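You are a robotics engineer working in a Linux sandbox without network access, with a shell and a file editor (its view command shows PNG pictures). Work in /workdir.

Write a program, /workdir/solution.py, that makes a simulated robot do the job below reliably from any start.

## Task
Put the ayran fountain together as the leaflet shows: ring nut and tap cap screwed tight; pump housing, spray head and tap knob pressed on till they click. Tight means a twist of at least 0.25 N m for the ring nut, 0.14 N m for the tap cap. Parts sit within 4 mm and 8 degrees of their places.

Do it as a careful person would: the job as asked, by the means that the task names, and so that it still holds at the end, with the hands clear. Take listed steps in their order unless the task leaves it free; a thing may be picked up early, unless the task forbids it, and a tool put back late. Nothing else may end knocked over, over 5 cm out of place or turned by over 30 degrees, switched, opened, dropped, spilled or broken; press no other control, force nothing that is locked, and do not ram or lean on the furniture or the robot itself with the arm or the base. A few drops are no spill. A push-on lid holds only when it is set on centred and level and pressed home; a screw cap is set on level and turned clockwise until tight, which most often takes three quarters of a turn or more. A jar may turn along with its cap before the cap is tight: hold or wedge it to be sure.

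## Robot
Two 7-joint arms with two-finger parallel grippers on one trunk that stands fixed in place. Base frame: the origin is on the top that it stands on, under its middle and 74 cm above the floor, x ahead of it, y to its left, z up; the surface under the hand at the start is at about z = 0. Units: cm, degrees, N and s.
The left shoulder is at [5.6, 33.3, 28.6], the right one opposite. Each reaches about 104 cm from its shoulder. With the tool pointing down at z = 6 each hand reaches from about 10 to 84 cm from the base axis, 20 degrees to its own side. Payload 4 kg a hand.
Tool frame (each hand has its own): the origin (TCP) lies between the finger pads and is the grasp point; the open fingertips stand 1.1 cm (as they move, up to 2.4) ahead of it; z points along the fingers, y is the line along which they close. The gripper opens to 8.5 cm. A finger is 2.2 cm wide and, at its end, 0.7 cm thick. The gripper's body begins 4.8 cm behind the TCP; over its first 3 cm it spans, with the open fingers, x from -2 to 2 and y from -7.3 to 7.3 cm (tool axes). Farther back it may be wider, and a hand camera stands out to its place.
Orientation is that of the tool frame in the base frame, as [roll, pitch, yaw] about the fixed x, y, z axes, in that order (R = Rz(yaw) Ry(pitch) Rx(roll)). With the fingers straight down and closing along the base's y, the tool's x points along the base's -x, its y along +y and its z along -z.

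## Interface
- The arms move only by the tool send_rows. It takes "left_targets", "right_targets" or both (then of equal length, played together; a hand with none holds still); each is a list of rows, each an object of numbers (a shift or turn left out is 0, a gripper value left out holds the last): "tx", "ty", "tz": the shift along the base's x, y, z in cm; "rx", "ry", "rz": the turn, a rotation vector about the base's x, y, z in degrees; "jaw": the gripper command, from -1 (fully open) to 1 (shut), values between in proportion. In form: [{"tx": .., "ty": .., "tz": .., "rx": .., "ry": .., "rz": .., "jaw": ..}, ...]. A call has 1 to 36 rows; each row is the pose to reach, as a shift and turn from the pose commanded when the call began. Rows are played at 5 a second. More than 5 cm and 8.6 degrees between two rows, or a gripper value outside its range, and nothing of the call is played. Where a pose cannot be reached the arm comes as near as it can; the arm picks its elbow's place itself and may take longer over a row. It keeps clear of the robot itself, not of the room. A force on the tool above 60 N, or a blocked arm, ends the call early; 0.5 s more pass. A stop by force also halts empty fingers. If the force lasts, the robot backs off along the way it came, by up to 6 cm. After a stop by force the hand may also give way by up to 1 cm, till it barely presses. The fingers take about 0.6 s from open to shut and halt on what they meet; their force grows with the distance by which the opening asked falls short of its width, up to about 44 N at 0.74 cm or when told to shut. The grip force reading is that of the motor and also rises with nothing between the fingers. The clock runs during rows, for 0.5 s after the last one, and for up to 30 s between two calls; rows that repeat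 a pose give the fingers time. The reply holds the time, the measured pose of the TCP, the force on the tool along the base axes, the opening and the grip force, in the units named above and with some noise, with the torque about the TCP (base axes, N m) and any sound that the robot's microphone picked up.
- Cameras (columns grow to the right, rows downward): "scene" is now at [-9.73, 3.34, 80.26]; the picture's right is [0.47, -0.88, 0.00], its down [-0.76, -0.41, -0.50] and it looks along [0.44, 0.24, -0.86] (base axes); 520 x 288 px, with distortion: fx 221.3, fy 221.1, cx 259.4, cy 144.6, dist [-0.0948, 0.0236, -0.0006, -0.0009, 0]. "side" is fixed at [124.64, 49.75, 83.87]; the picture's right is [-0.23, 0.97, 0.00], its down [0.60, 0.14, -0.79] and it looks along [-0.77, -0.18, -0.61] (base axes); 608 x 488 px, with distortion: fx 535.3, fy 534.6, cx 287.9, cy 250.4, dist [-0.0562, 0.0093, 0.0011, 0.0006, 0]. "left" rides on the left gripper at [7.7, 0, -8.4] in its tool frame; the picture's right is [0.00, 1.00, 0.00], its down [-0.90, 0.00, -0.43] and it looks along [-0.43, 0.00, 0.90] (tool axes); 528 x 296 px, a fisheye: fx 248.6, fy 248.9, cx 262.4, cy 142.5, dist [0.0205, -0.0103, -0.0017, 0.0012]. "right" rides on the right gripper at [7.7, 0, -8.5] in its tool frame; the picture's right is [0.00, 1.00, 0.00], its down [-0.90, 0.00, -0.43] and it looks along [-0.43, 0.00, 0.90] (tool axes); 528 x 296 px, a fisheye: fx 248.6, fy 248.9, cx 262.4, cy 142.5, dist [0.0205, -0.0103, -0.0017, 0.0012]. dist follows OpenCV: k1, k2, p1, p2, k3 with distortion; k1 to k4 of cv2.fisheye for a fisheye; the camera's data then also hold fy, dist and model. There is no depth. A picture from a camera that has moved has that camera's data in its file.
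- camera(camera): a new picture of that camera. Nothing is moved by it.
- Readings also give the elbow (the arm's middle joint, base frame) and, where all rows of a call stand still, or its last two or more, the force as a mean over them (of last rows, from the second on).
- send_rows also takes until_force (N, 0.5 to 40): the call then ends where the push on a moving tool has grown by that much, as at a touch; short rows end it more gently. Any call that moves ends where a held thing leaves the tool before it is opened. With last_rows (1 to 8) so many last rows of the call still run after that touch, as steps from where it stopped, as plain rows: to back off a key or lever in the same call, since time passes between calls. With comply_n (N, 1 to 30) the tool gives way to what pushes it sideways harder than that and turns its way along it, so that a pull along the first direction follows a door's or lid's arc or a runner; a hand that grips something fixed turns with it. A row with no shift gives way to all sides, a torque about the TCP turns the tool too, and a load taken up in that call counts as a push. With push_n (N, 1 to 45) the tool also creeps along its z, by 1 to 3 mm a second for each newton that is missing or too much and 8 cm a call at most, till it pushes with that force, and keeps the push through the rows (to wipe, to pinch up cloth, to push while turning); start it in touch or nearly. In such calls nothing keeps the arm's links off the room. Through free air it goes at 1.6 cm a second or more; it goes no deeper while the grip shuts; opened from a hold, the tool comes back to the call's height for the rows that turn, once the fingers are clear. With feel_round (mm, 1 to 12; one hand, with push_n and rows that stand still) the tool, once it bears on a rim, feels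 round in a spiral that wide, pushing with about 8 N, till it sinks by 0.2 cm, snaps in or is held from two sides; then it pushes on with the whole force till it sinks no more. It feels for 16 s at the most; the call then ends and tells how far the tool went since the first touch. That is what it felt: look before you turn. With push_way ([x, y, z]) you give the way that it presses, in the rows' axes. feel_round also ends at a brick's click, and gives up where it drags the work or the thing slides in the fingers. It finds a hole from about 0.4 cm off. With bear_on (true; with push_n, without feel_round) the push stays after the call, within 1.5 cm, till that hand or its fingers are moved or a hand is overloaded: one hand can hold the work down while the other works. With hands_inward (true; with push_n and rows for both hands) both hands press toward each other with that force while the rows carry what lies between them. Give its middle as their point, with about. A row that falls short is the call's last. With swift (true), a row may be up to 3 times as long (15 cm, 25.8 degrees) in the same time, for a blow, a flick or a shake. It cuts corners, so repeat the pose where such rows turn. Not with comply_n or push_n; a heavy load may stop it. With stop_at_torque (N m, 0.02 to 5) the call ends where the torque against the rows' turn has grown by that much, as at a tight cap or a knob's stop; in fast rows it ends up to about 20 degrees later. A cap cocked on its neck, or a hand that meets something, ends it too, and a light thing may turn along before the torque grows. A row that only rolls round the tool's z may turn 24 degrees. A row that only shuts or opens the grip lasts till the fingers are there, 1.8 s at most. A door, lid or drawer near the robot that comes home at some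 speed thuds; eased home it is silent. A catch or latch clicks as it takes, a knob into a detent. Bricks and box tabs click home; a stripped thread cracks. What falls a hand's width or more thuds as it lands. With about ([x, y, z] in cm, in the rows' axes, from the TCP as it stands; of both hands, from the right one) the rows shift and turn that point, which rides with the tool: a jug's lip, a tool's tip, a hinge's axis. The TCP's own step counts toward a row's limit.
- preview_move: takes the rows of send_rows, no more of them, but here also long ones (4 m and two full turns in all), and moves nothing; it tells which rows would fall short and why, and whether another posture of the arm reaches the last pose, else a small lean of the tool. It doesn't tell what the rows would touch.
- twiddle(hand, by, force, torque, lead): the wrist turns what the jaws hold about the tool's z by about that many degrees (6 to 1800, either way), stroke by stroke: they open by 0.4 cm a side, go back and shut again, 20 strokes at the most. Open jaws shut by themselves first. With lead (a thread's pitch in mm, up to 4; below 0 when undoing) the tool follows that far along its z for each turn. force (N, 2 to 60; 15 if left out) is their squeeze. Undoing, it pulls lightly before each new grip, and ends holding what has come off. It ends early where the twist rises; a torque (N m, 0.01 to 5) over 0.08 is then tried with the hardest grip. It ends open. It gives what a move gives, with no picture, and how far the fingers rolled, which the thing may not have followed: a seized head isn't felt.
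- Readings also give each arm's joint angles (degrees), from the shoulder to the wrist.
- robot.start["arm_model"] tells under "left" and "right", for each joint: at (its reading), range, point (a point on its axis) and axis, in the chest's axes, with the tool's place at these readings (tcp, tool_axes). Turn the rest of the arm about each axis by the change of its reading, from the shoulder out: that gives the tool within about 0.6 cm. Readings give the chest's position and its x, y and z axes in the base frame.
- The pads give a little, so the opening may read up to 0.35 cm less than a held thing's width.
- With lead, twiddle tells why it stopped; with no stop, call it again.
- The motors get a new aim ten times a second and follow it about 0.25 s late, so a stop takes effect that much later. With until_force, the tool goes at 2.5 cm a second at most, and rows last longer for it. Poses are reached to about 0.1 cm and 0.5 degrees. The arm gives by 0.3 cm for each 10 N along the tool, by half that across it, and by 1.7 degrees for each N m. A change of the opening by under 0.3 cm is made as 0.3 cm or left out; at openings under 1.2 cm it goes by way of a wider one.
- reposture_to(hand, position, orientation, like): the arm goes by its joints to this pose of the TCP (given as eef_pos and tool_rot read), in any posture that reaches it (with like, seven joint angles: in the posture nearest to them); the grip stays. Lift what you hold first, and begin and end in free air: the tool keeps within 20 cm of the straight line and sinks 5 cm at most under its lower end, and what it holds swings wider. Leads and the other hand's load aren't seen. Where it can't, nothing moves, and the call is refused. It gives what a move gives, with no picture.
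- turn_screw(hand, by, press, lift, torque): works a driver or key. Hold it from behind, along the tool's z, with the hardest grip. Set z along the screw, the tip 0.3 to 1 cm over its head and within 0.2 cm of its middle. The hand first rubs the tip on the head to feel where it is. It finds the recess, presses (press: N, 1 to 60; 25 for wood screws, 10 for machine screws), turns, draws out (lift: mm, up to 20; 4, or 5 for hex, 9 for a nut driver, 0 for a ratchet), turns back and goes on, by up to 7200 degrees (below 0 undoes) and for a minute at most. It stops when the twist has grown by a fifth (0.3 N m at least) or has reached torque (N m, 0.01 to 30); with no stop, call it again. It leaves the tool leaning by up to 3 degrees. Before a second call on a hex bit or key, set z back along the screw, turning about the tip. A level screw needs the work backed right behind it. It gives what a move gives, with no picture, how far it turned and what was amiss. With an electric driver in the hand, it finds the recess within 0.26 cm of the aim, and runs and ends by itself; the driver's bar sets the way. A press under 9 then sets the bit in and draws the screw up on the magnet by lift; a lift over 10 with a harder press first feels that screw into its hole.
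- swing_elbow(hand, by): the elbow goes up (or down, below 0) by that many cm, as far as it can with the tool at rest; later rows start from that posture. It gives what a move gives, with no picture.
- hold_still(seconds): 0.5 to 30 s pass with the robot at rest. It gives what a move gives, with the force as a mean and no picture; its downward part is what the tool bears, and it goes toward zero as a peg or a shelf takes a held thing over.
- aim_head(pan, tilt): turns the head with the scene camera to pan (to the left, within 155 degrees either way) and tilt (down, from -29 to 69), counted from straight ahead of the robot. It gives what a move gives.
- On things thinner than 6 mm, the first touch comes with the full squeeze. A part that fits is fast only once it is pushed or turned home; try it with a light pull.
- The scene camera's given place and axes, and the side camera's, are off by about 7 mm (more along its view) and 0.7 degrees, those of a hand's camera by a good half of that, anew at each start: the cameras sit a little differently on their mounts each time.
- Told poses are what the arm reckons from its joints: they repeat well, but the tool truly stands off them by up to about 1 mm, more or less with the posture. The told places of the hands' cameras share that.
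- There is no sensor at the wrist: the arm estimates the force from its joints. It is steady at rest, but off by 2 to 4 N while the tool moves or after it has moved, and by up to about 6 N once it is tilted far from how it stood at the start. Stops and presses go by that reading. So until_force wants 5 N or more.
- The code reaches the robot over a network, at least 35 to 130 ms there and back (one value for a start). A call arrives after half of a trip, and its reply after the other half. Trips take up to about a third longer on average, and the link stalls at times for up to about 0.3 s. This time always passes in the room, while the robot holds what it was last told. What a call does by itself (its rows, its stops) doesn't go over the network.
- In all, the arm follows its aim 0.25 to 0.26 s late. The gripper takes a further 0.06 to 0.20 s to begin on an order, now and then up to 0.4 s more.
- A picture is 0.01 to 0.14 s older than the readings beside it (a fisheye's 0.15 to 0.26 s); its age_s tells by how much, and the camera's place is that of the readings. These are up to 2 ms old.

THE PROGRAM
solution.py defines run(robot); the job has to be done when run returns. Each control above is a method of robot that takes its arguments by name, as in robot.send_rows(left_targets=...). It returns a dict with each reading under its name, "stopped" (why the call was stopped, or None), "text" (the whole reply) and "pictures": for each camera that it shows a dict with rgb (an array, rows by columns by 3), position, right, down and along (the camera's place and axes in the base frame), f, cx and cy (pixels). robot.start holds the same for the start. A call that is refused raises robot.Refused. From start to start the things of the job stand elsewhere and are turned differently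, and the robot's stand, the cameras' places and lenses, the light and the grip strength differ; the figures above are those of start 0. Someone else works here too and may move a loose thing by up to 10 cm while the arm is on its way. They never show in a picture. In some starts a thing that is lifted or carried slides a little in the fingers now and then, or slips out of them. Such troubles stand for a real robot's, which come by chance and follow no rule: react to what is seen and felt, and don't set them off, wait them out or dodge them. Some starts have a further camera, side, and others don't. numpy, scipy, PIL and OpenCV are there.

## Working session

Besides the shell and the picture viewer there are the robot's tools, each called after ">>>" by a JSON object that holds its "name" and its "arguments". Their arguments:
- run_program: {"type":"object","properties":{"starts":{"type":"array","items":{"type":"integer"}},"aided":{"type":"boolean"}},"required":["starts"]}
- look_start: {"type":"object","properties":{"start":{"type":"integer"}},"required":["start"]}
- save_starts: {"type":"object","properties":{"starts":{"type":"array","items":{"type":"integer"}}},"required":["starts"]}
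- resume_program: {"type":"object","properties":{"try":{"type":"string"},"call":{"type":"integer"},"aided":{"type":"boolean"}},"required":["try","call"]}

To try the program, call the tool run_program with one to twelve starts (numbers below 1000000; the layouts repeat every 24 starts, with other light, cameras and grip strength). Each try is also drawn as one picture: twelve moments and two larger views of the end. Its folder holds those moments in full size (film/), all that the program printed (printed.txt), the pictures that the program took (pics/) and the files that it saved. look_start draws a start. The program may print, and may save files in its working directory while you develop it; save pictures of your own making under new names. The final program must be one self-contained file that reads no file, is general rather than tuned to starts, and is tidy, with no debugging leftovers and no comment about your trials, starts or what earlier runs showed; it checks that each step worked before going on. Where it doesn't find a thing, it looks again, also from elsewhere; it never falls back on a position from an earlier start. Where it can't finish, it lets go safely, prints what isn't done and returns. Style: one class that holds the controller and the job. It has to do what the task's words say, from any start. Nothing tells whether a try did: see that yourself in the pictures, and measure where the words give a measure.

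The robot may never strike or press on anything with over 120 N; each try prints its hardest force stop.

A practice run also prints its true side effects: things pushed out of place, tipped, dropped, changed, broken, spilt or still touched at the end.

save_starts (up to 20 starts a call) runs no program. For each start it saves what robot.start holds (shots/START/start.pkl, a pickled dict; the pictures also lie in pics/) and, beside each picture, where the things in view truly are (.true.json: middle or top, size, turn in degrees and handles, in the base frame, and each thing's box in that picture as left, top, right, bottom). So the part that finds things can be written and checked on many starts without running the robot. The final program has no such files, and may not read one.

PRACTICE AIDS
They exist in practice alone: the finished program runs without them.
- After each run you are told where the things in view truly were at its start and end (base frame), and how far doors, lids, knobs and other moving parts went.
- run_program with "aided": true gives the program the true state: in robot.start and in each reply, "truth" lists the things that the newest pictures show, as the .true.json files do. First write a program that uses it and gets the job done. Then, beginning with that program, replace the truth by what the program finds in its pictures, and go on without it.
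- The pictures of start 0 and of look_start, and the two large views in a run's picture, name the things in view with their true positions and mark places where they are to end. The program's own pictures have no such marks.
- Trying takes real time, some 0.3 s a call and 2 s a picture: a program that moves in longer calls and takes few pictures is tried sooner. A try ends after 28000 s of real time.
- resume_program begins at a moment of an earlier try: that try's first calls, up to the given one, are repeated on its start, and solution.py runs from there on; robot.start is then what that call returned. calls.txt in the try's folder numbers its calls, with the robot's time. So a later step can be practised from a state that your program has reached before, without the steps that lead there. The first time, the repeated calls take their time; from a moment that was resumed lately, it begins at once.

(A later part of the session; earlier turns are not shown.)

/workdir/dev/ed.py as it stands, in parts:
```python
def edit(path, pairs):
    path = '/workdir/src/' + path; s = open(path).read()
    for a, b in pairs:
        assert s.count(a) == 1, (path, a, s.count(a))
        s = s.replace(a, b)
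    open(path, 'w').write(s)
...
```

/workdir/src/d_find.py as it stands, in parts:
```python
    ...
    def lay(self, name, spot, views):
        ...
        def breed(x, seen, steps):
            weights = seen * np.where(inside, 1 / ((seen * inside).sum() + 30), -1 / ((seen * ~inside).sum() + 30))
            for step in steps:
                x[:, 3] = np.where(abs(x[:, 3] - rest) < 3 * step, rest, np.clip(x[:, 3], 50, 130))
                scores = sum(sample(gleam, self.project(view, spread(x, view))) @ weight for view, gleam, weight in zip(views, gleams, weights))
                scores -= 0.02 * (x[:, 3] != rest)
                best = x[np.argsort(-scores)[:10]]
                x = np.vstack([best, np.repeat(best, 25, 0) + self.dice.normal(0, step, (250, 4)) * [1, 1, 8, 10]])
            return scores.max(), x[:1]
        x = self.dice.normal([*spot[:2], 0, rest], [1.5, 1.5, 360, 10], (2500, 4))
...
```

```bash
cd /workdir; cat src/e_motion.py; cat src/g_run.py; cat dev/debug.py; cat dev/mk.sh dev/xr.sh
```

```text
    # ------------------------------------------------------------------ moving

    def call(self, control, **arguments):
        reply = getattr(self.robot, control)(**arguments)
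        self.now = {**self.now, **reply}
        self.heard += str(reply.get('heard', ''))
        if 'left the tool' in (reply['stopped'] or ''):
            raise RuntimeError('it slipped out of the fingers')
        return reply

    def hand(self, side='left'):
        return pose(self.now[f'{side}_eef_pos'], *self.now[f'{side}_tool_rot'][::-1]) @ pose(pitch=180)

    def here(self, side='left'):
        return stance(self.hand(side), side, self.now[f'{side}_joint angles'])

    def look(self):
        picture = self.call('camera', camera='left')['pictures']['left']
        return self.view_of(picture, self.hand(), self.now['left_width'])

    @staticmethod
    def rows(start, frames, width=None):
        turns = Rotation.from_matrix(frames[:, :3, :3] @ start[:3, :3].T).as_rotvec(degrees=True)
        jaw = {} if width is None else {'jaw': 1 - 2 * width / WIDE}
        return [dict(zip(('tx', 'ty', 'tz', 'rx', 'ry', 'rz'), row), **jaw)
                for row in np.c_[frames[:, :3, 3] - start[:3, 3], turns].tolist()]

    def follow(self, frames, side='left', width=None, touch=None):
        """Takes a hand through poses. With touch (N) it stops at that push and returns True."""
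        options, size = ({'until_force': touch}, 36) if touch else ({}, 20)
        frames = frames if touch else np.concatenate([frames, frames[[-1, -1]]])
        for piece in np.array_split(frames, -(-len(frames) // size)):
            stopped = self.call('send_rows', **{f'{side}_targets': self.rows(self.hand(side), piece, width)}, **options)['stopped']
            if stopped and touch:
                return True
            if stopped or apart(self.hand(side), piece[-1]) > 1.5:
                raise RuntimeError(f'the {side} hand did not get where it was sent')
        return False

    def glide(self, goal, step=2.0, side='left', **options):
        """Moves a hand in a straight line, by step cm a row."""
        return self.follow(paced([[self.here(side), stance(goal, side)]], step), side, **options)

    def set_jaws(self, width, sides=('left',), by_way_of=()):
        rows = [{'jaw': float(np.clip(1 - 2 * opening / WIDE, -1, 1))} for opening in (*by_way_of, *[width] * 4)]
        self.call('send_rows', **{f'{side}_targets': rows for side in sides})

    def gaps(self, hands, spheres, skip=()):
        """For each pose of a hand, the distance from each of its spheres to what stands around."""
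        points = spheres[:, :3] @ hands[:, :3, :3].transpose(0, 2, 1) + hands[:, None, :3, 3]
        table = np.where(spheres[:, 3] > 0.5, points[..., 2], np.inf)  # fingertips and loads may come down to it
        return np.min([self.room(points, skip), gap(LEAFLET, points - [self.hindmost, 0, 0]), table], 0) - spheres[:, 3]

    @staticmethod
    def bulk(width, name=None, grasp=None):
        """The spheres that cover a hand and the part that it holds."""
        load = into_base(grasp, skin(name)) if name else np.empty((0, 3))
        return np.vstack([hand_spheres(width), np.c_[load, np.zeros(len(load))]])

    def awkwardness(self, hands, spheres, side='left', skip=(), backs=(0, 3, 7, 12)):
        """How hard each pose is to come to along the hand's z, for what stands around and for the joints."""
        crowding = [np.exp(-self.gaps(hands @ pose(back * UP), spheres, skip) / 0.35).sum(1) for back in backs]
        return np.sum(crowding, 0) + strain(hands, side) + strain(hands @ pose(backs[-1] * UP), side) + (joints(hands, side)[:, 6] / 400) ** 2

    def travel(self, goal, side='left', width=None):
        """Takes a hand to a pose by the shortest way that keeps well clear of everything."""
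        start, end = self.here(side), stance(goal, side)
        spheres = self.bulk(max(width or 0, self.now[f'{side}_width']), *(self.held.name, self.held.grasp) if self.held else ())
        far, ways = np.linalg.norm((end - start)[:2]) > 6, []
        for leave, arrive, bulge in product((0, 4, 9, 15, 22, 30), (0, 4, 9, 15, 22, 30), (0, 0.35)):
            middle = arc(backed(start, leave), backed(end, arrive), bulge, side)
            legs = [[start, middle[0]]] * (leave > 0) + [middle] + [[middle[-1], end]] * (arrive > 0)
            lows = [into_base(pose(place[:3], *place[3:]), spheres[:, :3])[:, 2].min() for place in middle[[0, -1]]]
            hands = paced(legs, 1.5)
            ways.append((len(hands) + 3 * far * np.maximum(CLEAR - np.array(lows), 0).sum(), hands, legs))
        best, best_cost = None, np.inf
        for cost, hands, legs in sorted(ways, key=lambda way: way[0]):
            if cost >= best_cost:
                break
            cost += (100 * np.exp(-self.gaps(hands, spheres).min(1) / 0.6) + 5 * strain(hands, side)).sum()
            if cost < best_cost:
                best, best_cost = legs, cost
        self.note('travel', side, end.round(1), 'cost', round(best_cost), 'gap', self.gaps(paced(best, 1.5), spheres).min().round(1))
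        tight = self.gaps(paced(best, 1.5), spheres).min() < 0
        if self.follow(paced(best, 3.0 if self.held else 4.5), side, width, touch=15 if tight else None):
            raise RuntimeError(f'the {side} hand met something on its way')
        if abs(self.now[f'{side}_joint angles'][2]) > 20 and self.gaps(goal[None], spheres).min() > 3:
            self.raise_elbow(goal, side)

    def raise_elbow(self, goal, side):
        """Brings the elbow, which drifts aside on long ways, back up."""
        try:
            self.call('reposture_to', hand=side, position=goal[:3, 3].tolist(), like=joints(goal, side).tolist(),
                      orientation=angles(goal @ pose(pitch=180))[::-1].tolist())
        except self.robot.Refused:
            return
        self.glide(goal, side=side)

    def look_from(self, goal, width=None):
        self.travel(goal, width=width)
        return self.look()

    def tour(self, hands):
        """The views from those of these poses that the left hand can take with ease."""
        easy = self.awkwardness(np.array(hands), hand_spheres(WIDE), backs=(0,)) < 2
        return [self.look_from(hand, WIDE) for hand in np.array(hands)[easy]]

    def overlook(self, points):
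        """The views from high over the table at these rows of [x, y, yaw]."""
        return self.tour([pose((x, y, 36), yaw) for x, y, yaw in points])


def run(robot):
    FountainJob(robot).run()


import pickle, time, traceback
np.set_printoptions(suppress=True, linewidth=200)
NAMES = {'fountain': 'ayran fountain', 'tray': 'drip tray', 'grid': 'drip grid', 'gasket': 'basin gasket', 'basin': 'copper basin', 'impeller': 'impeller', 'riser': 'riser tube', 'dish': 'froth dish', 'piston': 'tap piston', 'nut': 'ring nut', 'housing': 'pump housing', 'head': 'spray head', 'cap': 'tap cap', 'knob': 'tap knob', 'block': 'drying block'}


LOG = open('log.txt', 'w', buffering=1)


def print(*a, **k):
    __import__('builtins').print(*a, file=LOG)


class Debug(FountainJob):
    def __init__(self, robot):
        super().__init__(robot)
        self.truth, self.count, self.calls, self.stage, self.inhand = {}, 0, 0, 'survey', None
        self.learn(robot.start)

    def learn(self, r):
        t = r.get('truth')
        for x in (t['things'] if isinstance(t, dict) else t or []):
            old = self.truth.get(x['name'])
            short = [k for k, v in NAMES.items() if v == x['name']]
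            if old and short and np.linalg.norm(np.subtract(old['centre'], x['centre'])) > 0.4 and short[0] != self.stage:
                print(f'[{self.calls}] MOVED', x['name'], old['centre'], x['centre'], x['tilt'])
            self.truth[x['name']] = x

    def true(self, n):
        t = self.truth.get(NAMES[n])
        if t is None: return None
        f = t['yaw'] - 90
        return np.array([*t['centre'][:2], t['foot_top_z'][0]]) - heading(f) * {'fountain': 4.5, 'basin': 2.7}.get(n, 0), t['yaw'] - 90, t['tilt']

    def err(self, n, F):
        t = self.true(n)
        if t is None: return ''
        if tilt_of(F) > 10: return f"lying {tilt_of(F):.0f}/{t[2]} off {(spot_of(n, F) - t[0])[:2].round(2)}"
        return f"err {(F[:3, 3] - t[0]).round(2)}" + (f" yaw {(angles(F)[0] - t[1] + 90) % 180 - 90:.1f}" if n in TURNS else '') + (f' tilt {t[2]}' if t[2] else '')

    def call(self, control, **a):
        self.calls += 1
        r = getattr(self.robot, control)(**a)
        self.learn(r)
        if (r['stopped'] and 'as much as was asked' not in r['stopped']) or r.get('heard'):
            print(f'[{self.calls}] {control} stopped:', r['stopped'], '| heard', r.get('heard'))
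        for l in r['text'].split('\n'):
            if 'reach' in l or 'short' in l: print(f'[{self.calls}]   >', l)
        robot, self.robot = self.robot, SimpleNamespace(**{control: lambda **k: r})
        try: return super().call(control, **a)
        finally: self.robot = robot

    def view_of(self, picture, hand, width):
        self.count += 1
        p = dict(picture); p.update(tcp=self.now['left_eef_pos'], rpy=self.now['left_tool_rot'], width=width, q=self.now['left_joint angles'],
                                    truth=dict(self.truth), mount=self.mount, things=dict(self.things), held=self.held and (self.held.name, self.held.grasp, self.held.origin), placed=list(self.placed), table=self.table, homes=self.homes)
        pickle.dump(p, open(f'p{self.count:03d}_{self.stage}.pkl', 'wb'))
        v = super().view_of(picture, hand, width); v.number = self.count
        return v

    def fit_part(self, name):
        if name in getattr(self, 'skip', ()): return
        self.stage = name
        print(f'[{self.calls}] ==== {name} t={self.now["clock"]}')
        return super().fit_part(name)

    def say(self, words):
        self.look()
        print(f'[{self.calls}] SAY', words, '| widths', self.now['left_width'], self.now['right_width'], 'hand', self.here().round(1), 'true', self.true(self.stage) if self.stage in NAMES else '')

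    def find(self, names, views):
        r = super().find(names, views)
        for n in names:
            print(f'[{self.calls}] found', n, *((self.things[n][:2, 3].round(1), self.err(n, self.things[n])) if n in self.things else ('NOT',)))
        return r

    def note(self, what, *w):
        head = f'[{self.calls}] {what}'
        if what == 'calibrated': print(head, round(w[0], 2), self.err('fountain', self.things['fountain']), self.mount[:3, 3].round(2), angles(self.mount).round(2))
        elif what == 'sighted': print(head, w[0], f'p{self.count} sup {w[2]:.2f} shift', w[3], self.err(w[0], w[1]))
        elif what in ('gripped', 'lifted', 'hover'):
            t = self.true(w[0])
            self.look(); t = self.true(w[0])
            belief = self.held.grasp[:3, 3].round(2) if self.held else ''
            print(head, w[0], f'p{self.count} w {self.now["left_width"]} stance', self.here().round(1), 'belief', belief, *(('true', into_frame(self.hand(), t[0]).round(2), 'tilt', t[2]) if t else ()),
                  *(('to seat', (t[0] - w[1][:3, 3]).round(2), 'to axis', (t[0] - self.true('fountain')[0])[:2].round(2)) if t and what == 'hover' else ()), 'F', self.now['left_contact_force'])
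        elif what == 'inspected':
            t = self.truth.get(NAMES[w[0]]); print(head, w[0], f'p{self.count} support {w[2]:.2f} tilt {tilt_of(w[1]):.0f} at', spot_of(w[0], w[1]).round(2), *(('true', t['centre'], t['tilt']) if t else ()))
        elif what == 'set': print(head, w[0], round(w[1], 2), 'true', self.true(w[0]))
        else: print(head, *w)


def run(robot):
    job = Debug(robot)
    if 'STATE' in globals():
        d = pickle.loads(STATE); job.things, job.mount, job.table, job.placed = d['things'], d['mount'], d['table'], d['placed']
        job.hindmost = min(f[0, 3] for f in job.things.values()); job.survey = lambda: None; job.homes = d['homes']
        if d['held']: job.held = SimpleNamespace(name=d['held'][0], grip=GRIPS[d['held'][0]], grasp=d['held'][1], origin=d['held'][2], goals={'left': d['held'][2] @ np.linalg.inv(d['held'][1])})
        for n in list(STEPS):
            if n not in DO: job.skip = getattr(job, 'skip', ()) + (n,)
    try: job.run()
    except Exception:
        print(traceback.format_exc()[-700:]); job.look()
    print('END', job.now['clock'], job.calls, job.placed)
    f = job.true('fountain')
    if f:
        for n in STEPS:
            t = job.true(n)
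            if t: print('  final', n, into_frame(pose(f[0], f[1]), t[0]).round(2), 'tilt', t[2], *((round(t[1] - f[1], 1),) if n in TURNS else ()))
#!/bin/bash
cd /workdir
cat src/[a-f]_*.py > solution.py
if [ "$1" = final ]; then cat src/g_run.py >> solution.py; else cat dev/debug.py >> solution.py; fi
if [ "$1" = drop ]; then cat dev/drop.py >> solution.py; echo "DROPS = '$2'.split()" >> solution.py; fi
python -m py_compile solution.py && wc -l solution.py
cd /workdir; dev/mk.sh; cat dev/xr.py >> solution.py; echo "DROPS = dict($1); TILT = ${2:-4}" >> solution.py
```

```bash
cd /workdir; sed -n 1,235p src/f_job.py
```

```text
    # ------------------------------------------------------------------ getting the lie of the table

    def survey(self):
        """Finds the fountain, the camera's seat on the hand, and all the parts."""
        self.travel(pose(*PARKED), 'right')
        views, missing = [], [name for name in BLOTS if name not in RODS]
        for points in SURVEYS:
            views += self.overlook(points)
            self.learn_table_colour(views)
            if 'fountain' in missing and not self.find(['fountain'], views):
                self.circle_fountain(views)
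                missing.remove('fountain')
            missing = self.find(missing, views)
            if not missing:
                break
        if 'fountain' in missing:
            raise RuntimeError('the fountain is nowhere to be seen')
        self.homes = [frame[:3, 3].copy() for name, frame in self.things.items() if name in GRIPS and name not in RODS]
        self.hindmost = min(frame[0, 3] for frame in self.things.values())

    def circle_fountain(self, views):
        around = ((1, 3, 26, -270), (9, 0, 28, -270), (5, -6, 25, -180), (2, 8, 33, -180), (9, -2, 27, -90), (1, -4, 29, -90))
        close = self.tour([pose(self.things['fountain'][:3, 3] + place[:3], place[3]) for place in around])
        views = close + self.best_views('fountain', self.things['fountain'], views, 2)
        self.calibrate(views)
        ways = [self.settle('fountain', self.things['fountain'] @ pose(yaw=yaw), close[::2]) for yaw in (0, 90, 180, 270)]
        self.things['fountain'] = max(ways, key=lambda way: way[1])[0]  # its plate is nearly square with its drum
        support = self.calibrate(views)
        self.note('calibrated', support)
        if support < 0.55:
            self.mount = np.eye(4)
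            raise RuntimeError('the fountain is not where it seemed to be')

    def find_again(self, name):
        """Looks for a thing that may have moved or fallen: first around where it was, then all over the table."""
        last, views = spot_of(name, self.things.get(name, self.things['fountain'])), []
        tilts = range(70, 120, 10) if name in RODS else range(0, 181 if name in FALLS else 1, 20)
        for points in ([(*(last + 6 * heading(yaw))[:2], yaw) for yaw in (-90, -270)], *SURVEYS):
            views += self.overlook(points)
            if name in RODS and not self.find(['block'], views) and self.inspect(name, self.things[name], (0,)):
                return
            if any(self.inspect(name, guess, tilts) for guess in islice(self.search(name, views, last), 2)):
                return
        raise RuntimeError(f'the {name} is nowhere to be seen')

    def inspect(self, name, guess, tilts):
        """Looks closely at what may be a thing, tells whether it is that, and if so notes how it stands or lies."""
        before, spot, views = dict(self.things), spot_of(name, guess), []
        self.enter(name, guess)
        for height in (8, 20):
            if len(views) < 2:
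                views += self.tour(pose((*spot[:2], top_of(name, guess) + height), (-90, -180, -270)))
        frame, support = self.lie(name, spot, views, tilts) if len(views) > 1 else (guess, 0.0)
        self.note('inspected', name, frame, support)
        self.enter(name, frame)
        if support < 0.42:
            self.things = before
        return support >= 0.42

    def fountain_stays(self, view):
        """Whether a view shows the fountain where it was, or too little of it to tell."""
        name = self.landmark()
        if len(self.edges_in(view, name, self.things[name])[0]) < 60:
            return True
        seen = self.sighted(name, self.things[name], [view], roam=0.6)
        return seen is not None and apart(seen, self.things[name]) < 0.6

    def sighted(self, name, frame, views, solids=None, roam=1.0):
        """A thing's pose near the one expected, or None if the views don't show it there."""
        seen, support = self.settle(name, frame, views, roam, solids)
        self.note('sighted', name, seen, support, (seen - frame)[:2, 3].round(2))
        return seen if support > 0.4 else None

    # ------------------------------------------------------------------ taking a part and setting it on

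    def seat(self, name):
        """Where a part is to stand, at the table's height."""
        frame = self.things[STEPS[name].onto] @ pose((AHEAD.get(name, 0), 0, 0))
        return pose(frame[:3, 3] * [1, 1, 0], angles(frame)[0])

    def plan(self, name):
        """The easiest way to hold a part: the hand's pose in the part's frame, and the part's turns at both ends."""
        grip, step = GRIPS[name], STEPS[name]
        turns = pose(yaw=np.arange(0, 360, 180 if name in TURNS else 15))
        spheres = np.vstack([hand_spheres(grip.opening), hand_spheres(grip.width)])
        plans, passed = [], (name, step.onto) if step.onto in RODS else (name,)
        for lean, way in product({0, grip.lean / 2, -grip.lean / 2, grip.lean, -grip.lean}, (1, -1) if grip.aside else (0,)):
            height = grip.height + FINGER / 2 * abs(np.sin(np.radians(lean)))
            hold = pose((0, way * grip.aside, height), pitch=lean) @ pose(tip_reach(grip.width) * UP)
            take = self.awkwardness(self.things[name] @ turns @ hold, spheres, skip=(name,))
            put = self.awkwardness(self.seat(name) @ pose(step.rest * UP) @ turns @ hold, spheres, skip=passed)
            plans.append((take.min() + put.min() + abs(lean) * (0.3 if grip.height < 0.5 else 0.03), hold, turns[take.argmin()], turns[put.argmin()]))
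        best = min(plans, key=lambda plan: plan[0])
        self.note('plan', name, np.round([plan[0] for plan in plans], 1), angles(best[1]).round())
        return best[1:]

    def take(self, name):
        """Picks a part up, and returns the turn with which it is to be set on."""
        grip = GRIPS[name]
        top = top_of(name, np.eye(4))
        for _ in range(4):
            self.set_right(name)
            hold, turn, final_turn = self.plan(name)
            expected = self.things[name] @ turn
            view = self.look_from(expected @ hold @ pose((max(top + 2.5, 6.5 - expected[2, 3]) - grip.height) * UP), grip.opening)
            seen = self.sighted(name, expected, [view])
            if seen is None:
                self.find_again(name)
                continue
            self.things[name] = seen
            if apart(seen, expected) < 0.6:
                self.glide(seen @ hold @ pose((top - grip.height + 1.0) * UP))
                self.pick(name, grip, hold)
                return final_turn
        raise RuntimeError('it would not stay in sight')

    def pick(self, name, grip, hold):
        """Takes the open hand to this pose in a part's frame, grips the part and lifts it."""
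        self.close_on(name, grip, {'left': self.things[name] @ hold})
        self.glide(pose(3 * UP) @ self.hand(), 1.0)
        self.note('lifted', name)
        self.glide(self.hand() @ pose(5 * UP))

    def close_on(self, name, grip, goals):
        """Lowers open hands round a part, sees that it is still there, and grips it."""
        origin = self.things[name]
        for side, goal in goals.items():
            if self.glide(goal, 0.5, side, touch=8):
                raise RuntimeError('the fingers met something on their way to it')
            self.glide(goal, side=side)
        seen = self.sighted(name, origin, [self.look()]) if tilt_of(origin) < 1 else origin
        if seen is None or apart(seen, origin) > 0.6:
            raise RuntimeError('it is not between the fingers')
        self.set_jaws(0, goals, by_way_of=np.linspace(grip.opening, grip.width - 0.3, 5)[1:] if grip.width > 1.2 else ())
        if not all(self.grips(grip, side) for side in goals):
            raise RuntimeError('the fingers did not close on it')
        del self.things[name]
        self.heard = ''
        self.held = SimpleNamespace(name=name, grip=grip, origin=origin, goals=goals, grasp=np.linalg.inv(self.hand()) @ origin)
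        self.note('gripped', name)

    def grips(self, grip, side):
        """Whether a hand's opening is that of this grip."""
        return max(grip.width - 0.7, 0.15) < self.now[f'{side}_width'] < grip.width + 0.3

    def load(self):
        return self.hand() @ self.held.grasp

    def carry(self, goal, step=2.0, touch=None):
        """Takes the held part to a pose in a straight line. With touch (N) it stops at that push."""
        if len(self.held.goals) == 1:
            return self.glide(goal @ np.linalg.inv(self.held.grasp), step, touch=touch)
        frames = paced([[np.r_[frame[:3, 3], angles(frame)] for frame in (self.load(), goal)]], step)
        for piece in np.array_split(frames, -(-len(frames) // 34)):
            rows = self.rows(self.load(), piece if touch else np.concatenate([piece, piece[[-1, -1]]]))
            if self.call('send_rows', left_targets=rows, right_targets=rows, about=(self.load() - self.hand('right'))[:3, 3].tolist(),
                         **({'until_force': touch} if touch else {}))['stopped']:
                if not touch:
                    raise RuntimeError('the hands did not get where they were sent')
                return True
        return False

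    def hover(self, goal):
        """Brings the held part from above to a pose in free air."""
        if len(self.held.goals) == 1:
            self.travel(goal @ np.linalg.inv(self.held.grasp) @ pose(3 * UP))
        else:
            for frame in (self.load(), goal):
                self.carry(pose((STEPS['basin'].entry + 2 - frame[2, 3]) * UP) @ frame)
        self.carry(goal)
        self.note('hover', self.held.name, goal)

    def line_up(self, view):
        """Takes from one view of the held part over the fountain how the two stand to each other."""
        load = self.load()

        def placing(x, view=None):
            return pose(x[:3]) @ load @ pose((0, 0, 0), 0, *x[3:]), self.mount
        x, support = self.fit(self.held.name, [view], placing, (1, 1, 1, 10, 10), roam=0.6)
        fountain = self.sighted('fountain', self.things['fountain'], [view], roam=0.4)
        self.note('line up', x.round(2), round(support, 2))
        if fountain is None or support < 0.5:
            raise RuntimeError('it is not over its seat')
        self.held.grasp = np.linalg.inv(self.hand()) @ placing(x)[0]
        self.things['fountain'][:3, 3] = fountain[:3, 3]

    def lower(self, goal, leeway=0.3):
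        """Lowers the held part till it bears, feels round or pushes if that is too soon, and tells whether it got to the goal."""
        self.carry(pose(-0.4 * UP) @ goal, 0.2, touch=7)
        both = len(self.held.goals) == 2
        if self.load()[2, 3] > goal[2, 3] + leeway:
            self.note('feel', self.held.name, self.load()[2, 3])
            if not both and self.call('send_rows', left_targets=[{}] * 2, push_n=9, feel_round=6, push_way=[0, 0, -1])['stopped']:
                leeway = 1.0  # it is in, and may have slid in the fingers
            self.carry(pose((goal[2, 3] - 0.4 - self.load()[2, 3]) * UP) @ self.load(), 0.2, touch=18 if both else 7)
        self.note('set', self.held.name, self.load()[2, 3])
        return self.load()[2, 3] < goal[2, 3] + leeway

    def put(self, name, turn):
        """Sees that the fountain is still in its place, sets the held part on its seat and lets go of it."""
        step = STEPS[name]
        above, low = turn @ pose((step.entry + 1.5) * UP), step.entry < CLEAR
        self.hover(self.seat(name) @ (pose((3, 0, CLEAR)) @ turn if low else above))
        view = self.look()
        if name != 'basin' and not self.fountain_stays(view):
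            raise RuntimeError('the fountain has been moved')
        if low:
            self.hover(self.seat(name) @ above)
        if name == 'gasket':
            self.line_up(view)
            self.carry(self.seat(name) @ above)
            self.note('hover', name, self.seat(name) @ above)
        seat = self.seat(name) @ turn
        if not self.lower(seat @ pose(step.rest * UP), 1.0 if name in GUIDED else 0.3):
            self.carry(self.seat(name) @ above, 1.0)
            raise RuntimeError('it would not go on')
        if name == 'piston':
            self.carry(pose((step.home - 0.3 - self.load()[2, 3]) * UP) @ self.load(), 0.3, touch=32)
        self.placed.append(name)
        self.let_go(seat @ pose(min(self.load()[2, 3], step.rest) * UP))

    def let_go(self, place):
        held, self.things[self.held.name], self.held = self.held, place, None
        self.open_and_rise(held.grip.width + 1.0, held.goals)

    def open_and_rise(self, width, sides):
        self.set_jaws(width, sides)
        for side in sides:
            self.glide(self.hand(side) @ pose(5 * UP), 1.0, side)
        if 'right' in sides:
            self.travel(pose(*PARKED), 'right')

    # ------------------------------------------------------------------ a part that has fallen over
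```

```bash
cd /workdir; sed -n 236,470p src/f_job.py
```

```text
    def free_places(self, name, tilt):
        """Poses at which there is room to set a part down at this tilt."""
        in_block = name in RODS and not tilt
        points = (self.things['block'] @ HOLES)[:, :3, 3] if in_block else self.homes
        places = np.array([pose(point, yaw) for point in points for yaw in range(0, 360, 30)]) @ resting(name, tilt)
        rooms = np.array([self.room(into_base(place, skin(name)), (name, 'block') if in_block else (name,)).min() for place in places])
        return places[rooms >= min(1.5, rooms.max())]

    def plan_righting(self, name, grip, may_shift):
        """The easiest way to get a fallen part nearer to upright: its turn, the hand's pose in its frame, and its new pose.

        With may_shift it may instead be laid down at a handier place, as a rod has to be that leans on something.
        """
        lying, rests, plans = self.things[name], rests_of(name), []
        tilt = round(tilt_of(lying))
        turns = pose(yaw=np.arange(0, 360 if tilt == 180 else 1, 180 if name in TURNS else 30))

        def costs(frames, hold):
            return self.awkwardness(frames @ hold, hand_spheres(grip.opening), skip=(name,), backs=(0, 4, 8))
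        if name in RODS:
            aims = rests * (may_shift or tilt not in rests) + (0,) * (tilt in rests)
        else:
            aims = [aim for aim in (20, *rests) if -25 < tilt - aim < 112 and (may_shift or aim < max(tilt - 25, 21))]
        for aim in aims:
            places = self.free_places(name, aim)
            later = aim / 22 + np.linalg.norm(places[:, :2, 3] - lying[:2, 3], axis=1) / 100
            if aim > 20:
                later += np.min([costs(places, hold) for hold in righting_holds(name, aim, max(aim - 90, 0))[2::3]], 0)
            for hold in righting_holds(name, tilt, aim):
                take, put = costs(lying @ turns, hold), costs(places, hold) + later
                plans.append((take.min() + put.min() + self.dice.random() / 2, turns[take.argmin()], hold, places[put.argmin()]))
        cost, turn, hold, place = min(plans, key=lambda plan: plan[0])
        self.note('righting', name, tilt, round(tilt_of(place)), 'cost', round(cost, 1), costs((lying @ turn)[None], hold).round(1), stance(lying @ turn @ hold, 'left').round(), stance(place @ hold, 'left').round())
        return turn, hold, place

    def set_right(self, name):
        """Stands a part up if it has fallen over, by up to a quarter turn for each grip."""
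        for count in range(5):
            if tilt_of(self.things[name]) < 1:
                return
            grip = Grip(0, 0, FALLS[name].width + 2, FALLS[name].width, 0)
            turn, hold, place = self.plan_righting(name, grip, not count)
            self.things[name] = self.things[name] @ turn
            self.travel(self.things[name] @ hold @ pose(6 * UP), width=grip.opening)
            self.pick(name, grip, hold)
            self.hover(pose(3 * UP) @ place)
            if not self.lower(place, 1.0) and name in RODS and tilt_of(place) < 1:
                raise RuntimeError('it would not go into the block')
            self.let_go(place)
            self.find_again(name)
        raise RuntimeError('it would not stay upright')

    # ------------------------------------------------------------------ the basin

    def handle_holds(self, frames, side, handles):
        """How hard it is for a hand to hold the basin at these poses by these handles, either way round, and those holds."""
        grip = GRIPS['basin']
        holds = np.concatenate([pose((0, SIDES[handle] * grip.aside, grip.height + tip_reach(grip.width)), [-90, 90]) for handle in handles])
        costs = [self.awkwardness(frames @ hold, self.bulk(grip.opening), side, ('basin',), (0, 5)) for hold in holds]
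        return np.transpose(costs) + 0.5 * np.arange(len(holds)), holds

    def grip_basin(self, sides, goal):
        """Grips the basin with both hands or with one, in the way that is easiest here and at the goal."""
        basin, goals = self.things['basin'], {}
        for side in sides:
            costs, holds = self.handle_holds(np.array([basin, goal]), side, [side] if len(sides) == 2 else SIDES)
            goals[side] = basin @ holds[costs.sum(0).argmin()]
            self.travel(goals[side] @ pose(5 * UP), side, GRIPS['basin'].opening)
        self.close_on('basin', GRIPS['basin'], goals)

    def handier_place(self):
        """A pose near the basin's own at which both arms reach its handles much better, if there is one."""
        moves = np.array(list(product((0, 3, 6, -3), (0, 3, 6, -3, -6), (0, 15, 30, -15, -30))))
        frames = self.things['basin'] @ pose(moves * [1, 1, 0], moves[:, 2])
        costs = sum(self.handle_holds(frames, side, [side])[0].min(1) for side in SIDES)
        costs += np.exp(-self.gaps(frames, self.bulk(0, 'basin', np.eye(4))[len(hand_spheres(0)):], ('basin',)).min(1) / 0.5) * 20
        costs += np.linalg.norm(moves * [1, 1, 0.2], axis=1) / 2
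        self.note('handier', moves[costs.argmin()], costs[0].round(1), costs.min().round(1))
        return frames[costs.argmin()] if costs.min() < costs[0] - 1 else None

    def take_basin(self):
        """Picks the basin up with both hands, after the left has drawn it to where the right can reach it."""
        for _ in range(4):
            views = self.tour(self.things['basin'] @ pose([(3, 4, 20), (3, -4, 20), (0, 0, 22)], [-270, -90, -180]))
            seen = self.sighted('basin', self.things['basin'], views)
            if seen is None:
                self.find_again('basin')
                continue
            self.things['basin'] = seen
            handier = self.handier_place()
            if handier is None:
                break
            self.grip_basin(['left'], handier)
            self.carry(handier, 0.5)
            self.let_go(handier)
        else:
            raise RuntimeError('it would not stay in sight and reach')
        self.grip_basin(SIDES, self.seat('basin') @ pose(STEPS['basin'].rest * UP))
        self.carry(seen @ pose(2 * UP), 0.5)
        self.note('lifted', 'basin')
        return np.eye(4)

    # ------------------------------------------------------------------ making a part fast

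    def over(self, name, height, width, turn=0):
        """The easiest pose of an upright hand, turned by about that much, with its fingertips that high over a part's foot."""
        yaws = np.arange(0, 360, 15)
        hands = pose(self.things[name][:3, 3] + (height + tip_reach(width)) * UP, yaws)
        costs = self.awkwardness(hands, self.bulk(width), skip=(name,), backs=(0, 5))
        turns = abs((yaws - angles(self.hand())[0] + 180) % 360 - 180)
        return hands[(costs + abs(turns - turn) / 200).argmin()]

    def screw(self, name):
        """Turns a part clockwise till it is tight."""
        grip, (twist, squeeze, lead) = GRIPS[name], SCREWS[name]
        goal = self.over(name, grip.height, grip.width)
        self.travel(goal @ pose(4 * UP), width=grip.width + 0.8)
        if self.glide(goal, 0.4, touch=8):
            raise RuntimeError('the fingers met something on their way to it')
        for _ in range(6):
            reply = self.call('twiddle', hand='left', by=720, force=squeeze, torque=twist, lead=lead)
            self.note('twiddle', name, reply['stopped'], reply.get('fingers rolled'), reply.get('strokes'), self.here().round(2))
            if 'torque asked for' in (reply['stopped'] or ''):
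                break
            self.glide(pose((*goal[:2, 3], self.hand()[2, 3]), angles(self.hand())[0]))
        else:
            raise RuntimeError('it did not get tight')
        self.glide(self.hand() @ pose(4 * UP), 1.0)

    def press(self, name):
        """Presses a part home with the fingertips, each push harder and across the last, and feels that it is there."""
        step = STEPS[name]
        for count, force in enumerate(CLICK_PUSHES if name in CLICKS else PUSHES):
            goal = self.over(name, step.felt, step.apart, 90 if count else 0)
            self.travel(goal @ pose(2.5 * UP), width=step.apart)
            deep = pose((step.home - self.things[name][2, 3] - 2.0) * UP) @ goal
            for push in (7, force):
                self.glide(deep, 0.2, touch=push)
                height = self.hand()[2, 3] - tip_reach(self.now['left_width']) - step.felt
                self.note('pressed', name, push, round(height - step.home, 2), self.heard, self.now['left_width'])
                if height < step.home + 0.2 and self.clicked(name):
                    break
            self.glide(goal @ pose(2.5 * UP), 1.0, width=step.apart + 0.8)
            if height < step.home + 0.2 and self.clicked(name):
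                return
        raise RuntimeError('it would not go home')

    def clicked(self, name):
        """Whether a part that has to click has done so, and has not sprung off since."""
        return name not in CLICKS or self.heard.rfind('snap') > self.heard.rfind('pop')

    def confirm(self, name):
        """Sees that a part stands in its place."""
        step = STEPS[name]
        expected = self.seat(name) @ pose(step.home * UP)
        self.things[name] = expected
        if name == 'basin':
            views = self.tour(expected @ pose([(3, 0, 15), (12, 0, 12)], [-90, -180]))
        elif name in TURNS:
            views = [self.look_from(self.hand() @ pose(4 * UP))]
        else:
            top = max(solid.z1 for solid in SHAPES[name])
            views = [self.look_from(self.over(name, max(top, step.entry - step.home) + 3, 4), 4)]
        seen = self.sighted(name, expected, views, roam=0.5)
        if seen is None or apart(seen, expected) > 0.5:
            raise RuntimeError('it does not stand in its place')
        self.things[name] = seen

    # ------------------------------------------------------------------ the job

    def free_hands(self):
        """Sets down what the hands hold, where it came from, and draws them back empty."""
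        held = self.held
        if held and all(self.grips(held.grip, side) for side in held.goals):
            self.hover(pose(4 * UP) @ held.origin)
            self.lower(held.origin, 1.0)
            self.let_go(held.origin)
        elif held:
            self.things[held.name], self.held = pose(self.load()[:3, 3] * [1, 1, 0], angles(self.load())[0]), None
            for side in sorted(held.goals, key=lambda side: self.grips(held.grip, side)):
                if self.grips(held.grip, side):
                    self.glide(pose((self.hand(side) - held.goals[side])[2, 3] * UP) @ held.goals[side], 1.0, side)
                    self.glide(held.goals[side], 0.4, side, touch=20)
                self.open_and_rise(held.grip.opening, [side])
        else:
            for side in SIDES:
                if self.hand(side)[2, 3] < 36:
                    self.open_and_rise(max(self.now[f'{side}_width'], 0) + 0.8, [side])

    def fit_part(self, name):
        """Does one step of the leaflet."""
        unsure, self.unsure = self.unsure, False
        if (unsure or name == 'basin') and not all(map(self.fountain_stays, self.overlook([(*self.things['fountain'][:2, 3], -180)]))):
            self.find_again(self.landmark())
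        if name not in self.placed:
            if unsure or name not in self.things:
                self.find_again(name)
            self.put(name, self.take_basin() if name == 'basin' else self.take(name))
        if name in SCREWS:
            self.screw(name)
        if STEPS[name].felt:
            self.press(name)
        self.confirm(name)

    def persist(self, step, *arguments):
        """Does a step, afresh each time that something goes wrong, and tells whether it got done."""
        for attempt in range(ATTEMPTS):
            try:
                if attempt:
                    self.free_hands()
                step(*arguments)
                return True
            except (RuntimeError, self.robot.Refused) as trouble:
                self.say(': '.join([*arguments, str(trouble)]))
                self.unsure = True
        return False

    def say(self, words):
        print(words)

    def run(self):
        left = list(STEPS)
        if self.persist(self.survey):
            while left and self.persist(self.fit_part, left[0]):
                left.pop(0)
        self.persist(self.free_hands)
        print('Not done: ' + ', '.join(left) if left else 'The fountain is put together.')
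```

```bash
cd /workdir; cat dev/ed.py; cat dev/ins.py; cat dev/ins2.py; cat dev/ins3.py; cat dev/off.py; cat dev/xr.py; ls dev tries 2>/dev/null | head -100
```

```text
def edit(path, pairs):
    path = '/workdir/src/' + path; s = open(path).read()
    for a, b in pairs:
        assert s.count(a) == 1, (path, a, s.count(a))
        s = s.replace(a, b)
    open(path, 'w').write(s)
def between(path, a, b, new):
    path = '/workdir/src/' + path; s = open(path).read(); i = s.index(a); k = s.index(b, i) if b else len(s)
    open(path, 'w').write(s[:i] + new + s[k:])
from off import *
import re
def cases(pat='033*'):
    out=[]
    for run in sorted(glob.glob('/workdir/runs/'+pat)):
        log=open(run+'/log.txt').read(); run=run.split('/')[-1]; seen=set()
        for n,k,s,tl,at,tr,tt in re.findall(r'inspected (\w+) p(\d+) support ([\d.]+) tilt (\d+) at \[([^\]]*)\] true \[([^\]]*)\] (\d+)',log):
            at=np.array(at.split(),float); tr=np.array(tr.split(','),float); key=(n,tuple(tr.round()),tuple((at/3).round()))
            if key in seen: continue
            seen.add(key); out.append((run,n,int(k),at,tr,int(tt),float(s)))
    return out
def views(j,run,k):
    vs=[v for q in (k-2,k-1,k) for v in load(j,f'{run}/p{q:03d}_')]
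    vs=[v for v in vs if np.linalg.norm((v.hand-vs[-1].hand)[:2,3])<0.5]
    j.things=dict(vs[-1].d['things']); j.table=vs[-1].d['table']; return vs
if __name__=='__main__':
    ims=[]
    for run,n,k,at,tr,tt,s in cases():
        if n=='riser' and np.linalg.norm((at-tr)[:2])<3:
            j=job(); vs=views(j,run,k); F,s=j.lie(n,at,vs,(94,))
            for v in vs: ims.append(overlay(j,v,n,F,size=330,label=f'{run[-3:]} {tt} {s:.2f}'))
    save(ims[:9],3)
from ins import *
from multiprocessing import Pool
def one(c):
    run,n,k,at,tr,tt,s0=c
    j=job(); vs=views(j,run,k); L=[]; j.note=lambda *w: L.append(w[1]); t0=time.time()
    hole=abs(at[2]-.5)<.05
    F,s=j.lie(n,at*[1,1,hole],vs,tilts_of(n)); e=middle_of(n,F)-tr
    real=np.linalg.norm((at-tr)[:2])<3; te=abs(tilt_of(F)-tt); te=min(te,abs(180-tt-tilt_of(F))) if n=='gasket' else te
    good=(real and s>=.42 and te<7 and np.linalg.norm(e)<.5) or (not real and (s<.42 or np.linalg.norm(e)<.5))
    return (not good,real,n,f"{'ok ' if good else 'BAD'} {run[:3]}/{run[-3:]} p{k} {n} {'true '+str(tt) if real else 'false'} got {tilt_of(F):.0f} s {s:.2f} e {np.linalg.norm(e):.1f} n{len(vs)} {time.time()-t0:.0f}s "+('' if good else ' '.join(f'{a}/{b}:{c:.2f}/{d}' for a,b,c,d in L[-1])))
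if __name__=='__main__':
    C=[c for p in sys.argv[1].split() for c in cases(p) if c[3][0]>15 and (c[6]>.3 or np.linalg.norm((c[3]-c[4])[:2])<3) and (len(sys.argv)<3 or c[1] in sys.argv[2])]
    seen={}; D=[]
    for c in C:
        key=(c[0],c[1],c[5]//8,np.linalg.norm((c[3]-c[4])[:2])<3); seen[key]=seen.get(key,0)+1
        if seen[key]<=(2 if c[5]%90>5 else 1): D.append(c)
    with Pool(2) as p: R=p.map(one,D,1)
    print(len(R),'cases; ok:',' | '.join(' '.join(r[3].split()[3:10]).replace('true ','').replace('got ','>') for r in sorted(R) if not r[0]))
    for r in sorted(R): r[0] and print(r[3])
    print('time',np.mean([float(re.search(r' (\d+)s',r[3]).group(1)) for r in R]))
from ins import *
from multiprocessing import Pool
def one(c):
    run,n,k,at,tr,tt,s0=c
    j=job(); vs=views(j,run,k); L=[]; j.note=lambda *w: L.append(w[1]); t0=time.time()
    F,s=j.lay(n,at,vs); e=middle_of(n,F)-tr; t1=time.time()-t0; w=L[-1]
    G,g=j.lie(n,at,vs,(0,),True)
    real=np.linalg.norm((at-tr)[:2])<3.5
    return (real,tt>10,s,f"{run[:3]}/{run[-3:]} p{k} {n} {'TRUE '+str(tt) if real else 'false'} got {tilt_of(F):.0f} s {s:.2f} e {e.round(1) if real else ''} {t1:.0f}s flip {w[0][2]-w[1][2]:.3f} | up {g:.2f} z {G[2,3]:.1f} e {np.linalg.norm(middle_of(n,G)-tr):.1f}")
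if __name__=='__main__':
    C=[c for c in cases(sys.argv[1]) if c[1] in RODS and c[3][0]>15 and (c[6]>.3 or np.linalg.norm((c[3]-c[4])[:2])<3)]
    with Pool(2) as p: R=p.map(one,C,1)
    for r in sorted(R)[-40:]: print(r[3])
import sys, glob, pickle, time, importlib
import numpy as np, cv2
np.set_printoptions(suppress=True, linewidth=160)
import os
def build(extra=()):
    parts = ['a_head', 'b_class', 'c_vision', 'd_find', 'e_motion', 'f_job']
    src = ''
    for p in parts:
        f = f'/workdir/src/{p}.py'
        if os.path.exists(f): src += open(f).read()
    return src
exec(compile(build(), 'built', 'exec'))
NAMES = {'fountain': 'ayran fountain', 'tray': 'drip tray', 'grid': 'drip grid', 'gasket': 'basin gasket', 'basin': 'copper basin', 'impeller': 'impeller', 'riser': 'riser tube', 'dish': 'froth dish', 'piston': 'tap piston', 'nut': 'ring nut', 'housing': 'pump housing', 'head': 'spray head', 'cap': 'tap cap', 'knob': 'tap knob', 'block': 'drying block'}
def true_pose(T, n):
    t = T.get(NAMES[n])
    if t is None: return None
    f = t['yaw'] - 90 if n != 'block' else t['yaw'] - 90
    c = np.array([*t['centre'][:2], t['foot_top_z'][0]]) - heading(f) * {'fountain': 4.5, 'basin': 2.7}.get(n, 0)
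    return pose(c, f)
class Fake:
    start = {}
    class Refused(Exception): pass
def job():
    return FountainJob(Fake())
def mount_of(x):
    m = np.eye(4); m[:3, :3] = Rotation.from_rotvec(x[3:6], degrees=True).as_matrix(); m[:3, 3] = x[:3]; return m
def load(j, pat):
    o = []
    for f in sorted(glob.glob(f'/workdir/runs/{pat}*.pkl')):
        p = pickle.load(open(f, 'rb'))
        if 'tcp' not in p: continue
        H = pose(p['tcp'], *p['rpy'][::-1]) @ pose(pitch=180)
        if 'mount' in p: j.mount = p['mount']
        v = j.view_of(p, H, p['width']); v.d = p; v.rgb = p['rgb']; v.name = f.split('/')[-1][:-4]; v.run = f.split('/')[-2]; o.append(v)
    return o
def overlay(j, v, n, F, half=None, size=300, gain=1, dots=True, solids=None, centre=None, label=''):
    pts, px, nr = j.edges_in(v, n, F, solids)
    allp = j.project(v, into_base(F, outline(solids or SHAPES[n], into_frame(F, j.eye(v)), 0.3)[:, :3]))
    u = (allp.min(0) + allp.max(0)) / 2 if centre is None else j.project(v, into_base(F, centre))
    half = half or (allp.max(0) - allp.min(0)).max() / 2 + 8
    sc = size / 2 / half; x0, y0 = u - half
    im = cv2.warpAffine(v.rgb[..., ::-1].copy(), np.array([[sc, 0, -x0 * sc], [0, sc, -y0 * sc]]), (size, size), flags=cv2.INTER_CUBIC)
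    if gain != 1: im = (255 * (im / 255.) ** (1 / gain)).astype(np.uint8)
    if dots:
        for q in (px - [x0, y0]) * sc: cv2.circle(im, (int(round(q[0] * 4)), int(round(q[1] * 4))), 4, (0, 255, 0), -1, cv2.LINE_AA, 2)
    cv2.putText(im, label or v.name[1:].replace('_left', ''), (3, 11), 0, 0.38, (0, 255, 255), 1)
    return im
def save(ims, cols, f='/workdir/tmp/m.png'):
    ims = list(ims); H = max(i.shape[0] for i in ims); W = max(i.shape[1] for i in ims)
    ims = [cv2.copyMakeBorder(i, 0, H - i.shape[0], 0, W - i.shape[1], 0) for i in ims]
    while len(ims) % cols: ims.append(np.zeros_like(ims[0]))
    cv2.imwrite(f, np.vstack([np.hstack(ims[r:r + cols]) for r in range(0, len(ims), cols)]))


def run(robot):
    try: go(robot)
    except Exception: print(traceback.format_exc())


def go(robot):
    """the real job, with level drops (as a slip makes them) before each of the parts named"""
    j = Debug(robot); rng = np.random.default_rng(int(robot.start['pictures']['left']['rgb'].sum()) % 9999)
    j.persist(j.survey)
    j.say = lambda w: print(f'[{j.calls}] SAY', w)
    def cycle(n):
        if j.unsure: j.find_again(n); j.unsure = False
        j.take(n); j.look(); print('RECOVERED', n, j.true(n))
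        o = j.held.origin; h = rng.uniform(4, 15)
        j.carry(pose([*rng.normal(0, 0.3 + h / 15, 2), h - j.load()[2, 3]]) @ j.load() @ pose((0, 0, 0), 0, *rng.normal(0, TILT, 2)))
        try: j.set_jaws(GRIPS[n].width + 0.6)
        except RuntimeError: pass
        j.call('hold_still', seconds=1.5)
        j.free_hands(); j.unsure = True
        j.travel(pose(o[:3, 3] + 30 * UP, -180), width=WIDE); j.look()
        print('DROP', n, round(h), j.true(n))
    global ATTEMPTS
    for n in STEPS:
        j.stage = n; ATTEMPTS = 3
        for k in range(DROPS.get(n, 0)):
            if not j.persist(cycle, n): print('FAILED', n, j.true(n)); j.persist(j.free_hands); break
        if not any(k in DROPS for k in list(STEPS)[list(STEPS).index(n) + 1:]): break
        if not j.persist(j.fit_part, n):
            print('FAILED fit', n, j.true(n)); j.persist(j.free_hands)
            if n not in ('head', 'dish'): break
    print('END', j.now['clock'], j.calls)
dev:
ba.py
base.py
blot.py
cam.py
data.py
debug.py
dif.py
dif2.py
dig.py
drop.py
dry.py
ed.py
f.sh
h.py
inh2.py
inhand.py
ins.py
ins2.py
ins3.py
lie.py
lie2.py
lm.py
meas.py
mk.sh
off.py
shp.py
srch.py
state.py
t1.py
t2.py
t3.py
t4.py
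t5.py
t6.py
t7.py
tune.py
v1.py
x1.py
x2.py
x3.py
x4.py
x5.py
xd.py
xg.py
xg.sh
xr.py
xr.sh
xs.sh
```

```bash
cd /workdir/dev; python - <<'E'
from ed import *
edit('d_find.py',[("""                best = x[np.argsort(-scores)[:10]]
                x = np.vstack([best, np.repeat(best, 25, 0) + self.dice.normal(0, step, (250, 4)) * [1, 1, 8, 10]])
""","""                best = x[np.argsort(-scores)[:10]]
                x = np.vstack([best, np.resize(best, (250, 4)) + self.dice.normal(0, step, (250, 4)) * [1, 1, 8, 10]])
""")])
E
time OMP_NUM_THREADS=1 python ins3.py '03[3-6]*'
```

```text
033/255 p575 riser false got 94 s 0.23 e  2s flip 0.083 | up 0.22 z 0.0 e 47.3
034/262 p163 riser false got 94 s 0.14 e  2s flip 0.014 | up 0.12 z 0.0 e 6.7
033/257 p347 piston false got 95 s 0.28 e  1s flip -0.023 | up 0.33 z -0.0 e 22.3
033/260 p220 riser false got 94 s 0.40 e  2s flip 0.006 | up 0.27 z 0.0 e 33.0
033/260 p266 riser false got 94 s 0.40 e  2s flip 0.000 | up 0.27 z 0.0 e 32.2
033/260 p344 piston false got 90 s 0.48 e  1s flip 0.100 | up 0.38 z 0.0 e 36.1
033/260 p325 piston false got 90 s 0.48 e  1s flip 0.100 | up 0.35 z 0.0 e 36.5
034/257 p216 riser false got 108 s 0.51 e  2s flip 0.241 | up 0.53 z 0.0 e 44.7
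034/262 p84 riser false got 108 s 0.63 e  2s flip -0.021 | up 0.21 z 0.0 e 8.0
036/284 p81 riser TRUE 0 got 94 s 0.06 e [-1.5  0.8 -6.8] 2s flip -0.022 | up 0.69 z 2.7 e 0.1
034/262 p108 riser TRUE 0 got 62 s 0.19 e [-3.3  4.1 -2.6] 1s flip -0.024 | up 0.66 z 0.5 e 0.1
034/262 p231 riser TRUE 86 got 94 s 0.20 e [-1.7  0.8 -0.2] 2s flip 0.011 | up 0.24 z 0.0 e 4.1
036/263 p97 riser TRUE 107 got 108 s 0.55 e [-0.4  0.1  0.1] 2s flip 0.003 | up 0.26 z 0.0 e 4.1
034/262 p101 riser TRUE 94 got 94 s 0.59 e [0.  0.1 0. ] 1s flip -0.036 | up 0.18 z 0.0 e 4.4
036/263 p105 riser TRUE 107 got 73 s 0.59 e [-0.2  0.1 -0. ] 2s flip 0.000 | up 0.27 z 0.0 e 3.6
036/263 p90 riser TRUE 109 got 109 s 0.59 e [-0.4  0.   0.1] 2s flip 0.010 | up 0.26 z 0.0 e 4.4
033/257 p319 piston TRUE 75 got 72 s 0.60 e [-0.2  0.2  0.2] 1s flip 0.180 | up 0.22 z 0.0 e 3.1
033/255 p546 riser TRUE 94 got 98 s 0.61 e [0.1 0.  0.3] 2s flip 0.024 | up 0.18 z -0.0 e 4.6
036/263 p83 riser TRUE 109 got 108 s 0.63 e [-0.4 -0.  -0. ] 2s flip 0.008 | up 0.27 z 0.0 e 3.7
033/255 p562 riser TRUE 94 got 94 s 0.64 e [0.  0.1 0. ] 2s flip -0.012 | up 0.13 z -0.0 e 4.2
036/281 p99 riser TRUE 94 got 94 s 0.66 e [-0.2 -0.1  0. ] 1s flip -0.030 | up 0.18 z 0.0 e 4.1
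036/281 p116 riser TRUE 94 got 94 s 0.67 e [-0.2 -0.   0. ] 2s flip 0.018 | up 0.22 z 0.0 e 4.1
036/281 p148 riser TRUE 94 got 94 s 0.67 e [-0.2 -0.   0. ] 2s flip 0.012 | up 0.18 z 0.0 e 4.1
034/262 p91 riser TRUE 107 got 109 s 0.68 e [ 0.1 -0.   0.2] 1s flip 0.025 | up 0.13 z 0.0 e 4.0
033/257 p221 riser TRUE 80 got 102 s 0.68 e [-0.1 -0.   0.3] 2s flip 0.022 | up 0.18 z 0.0 e 3.9
036/281 p91 riser TRUE 94 got 94 s 0.68 e [-0.3  0.   0. ] 2s flip 0.036 | up 0.17 z 0.0 e 4.1
033/260 p316 piston TRUE 90 got 90 s 0.73 e [ 0.1 -0.1  0. ] 1s flip 0.293 | up 0.20 z 0.0 e 3.8
real	0m31.842s
user	0m55.263s
sys	0m4.185s
```

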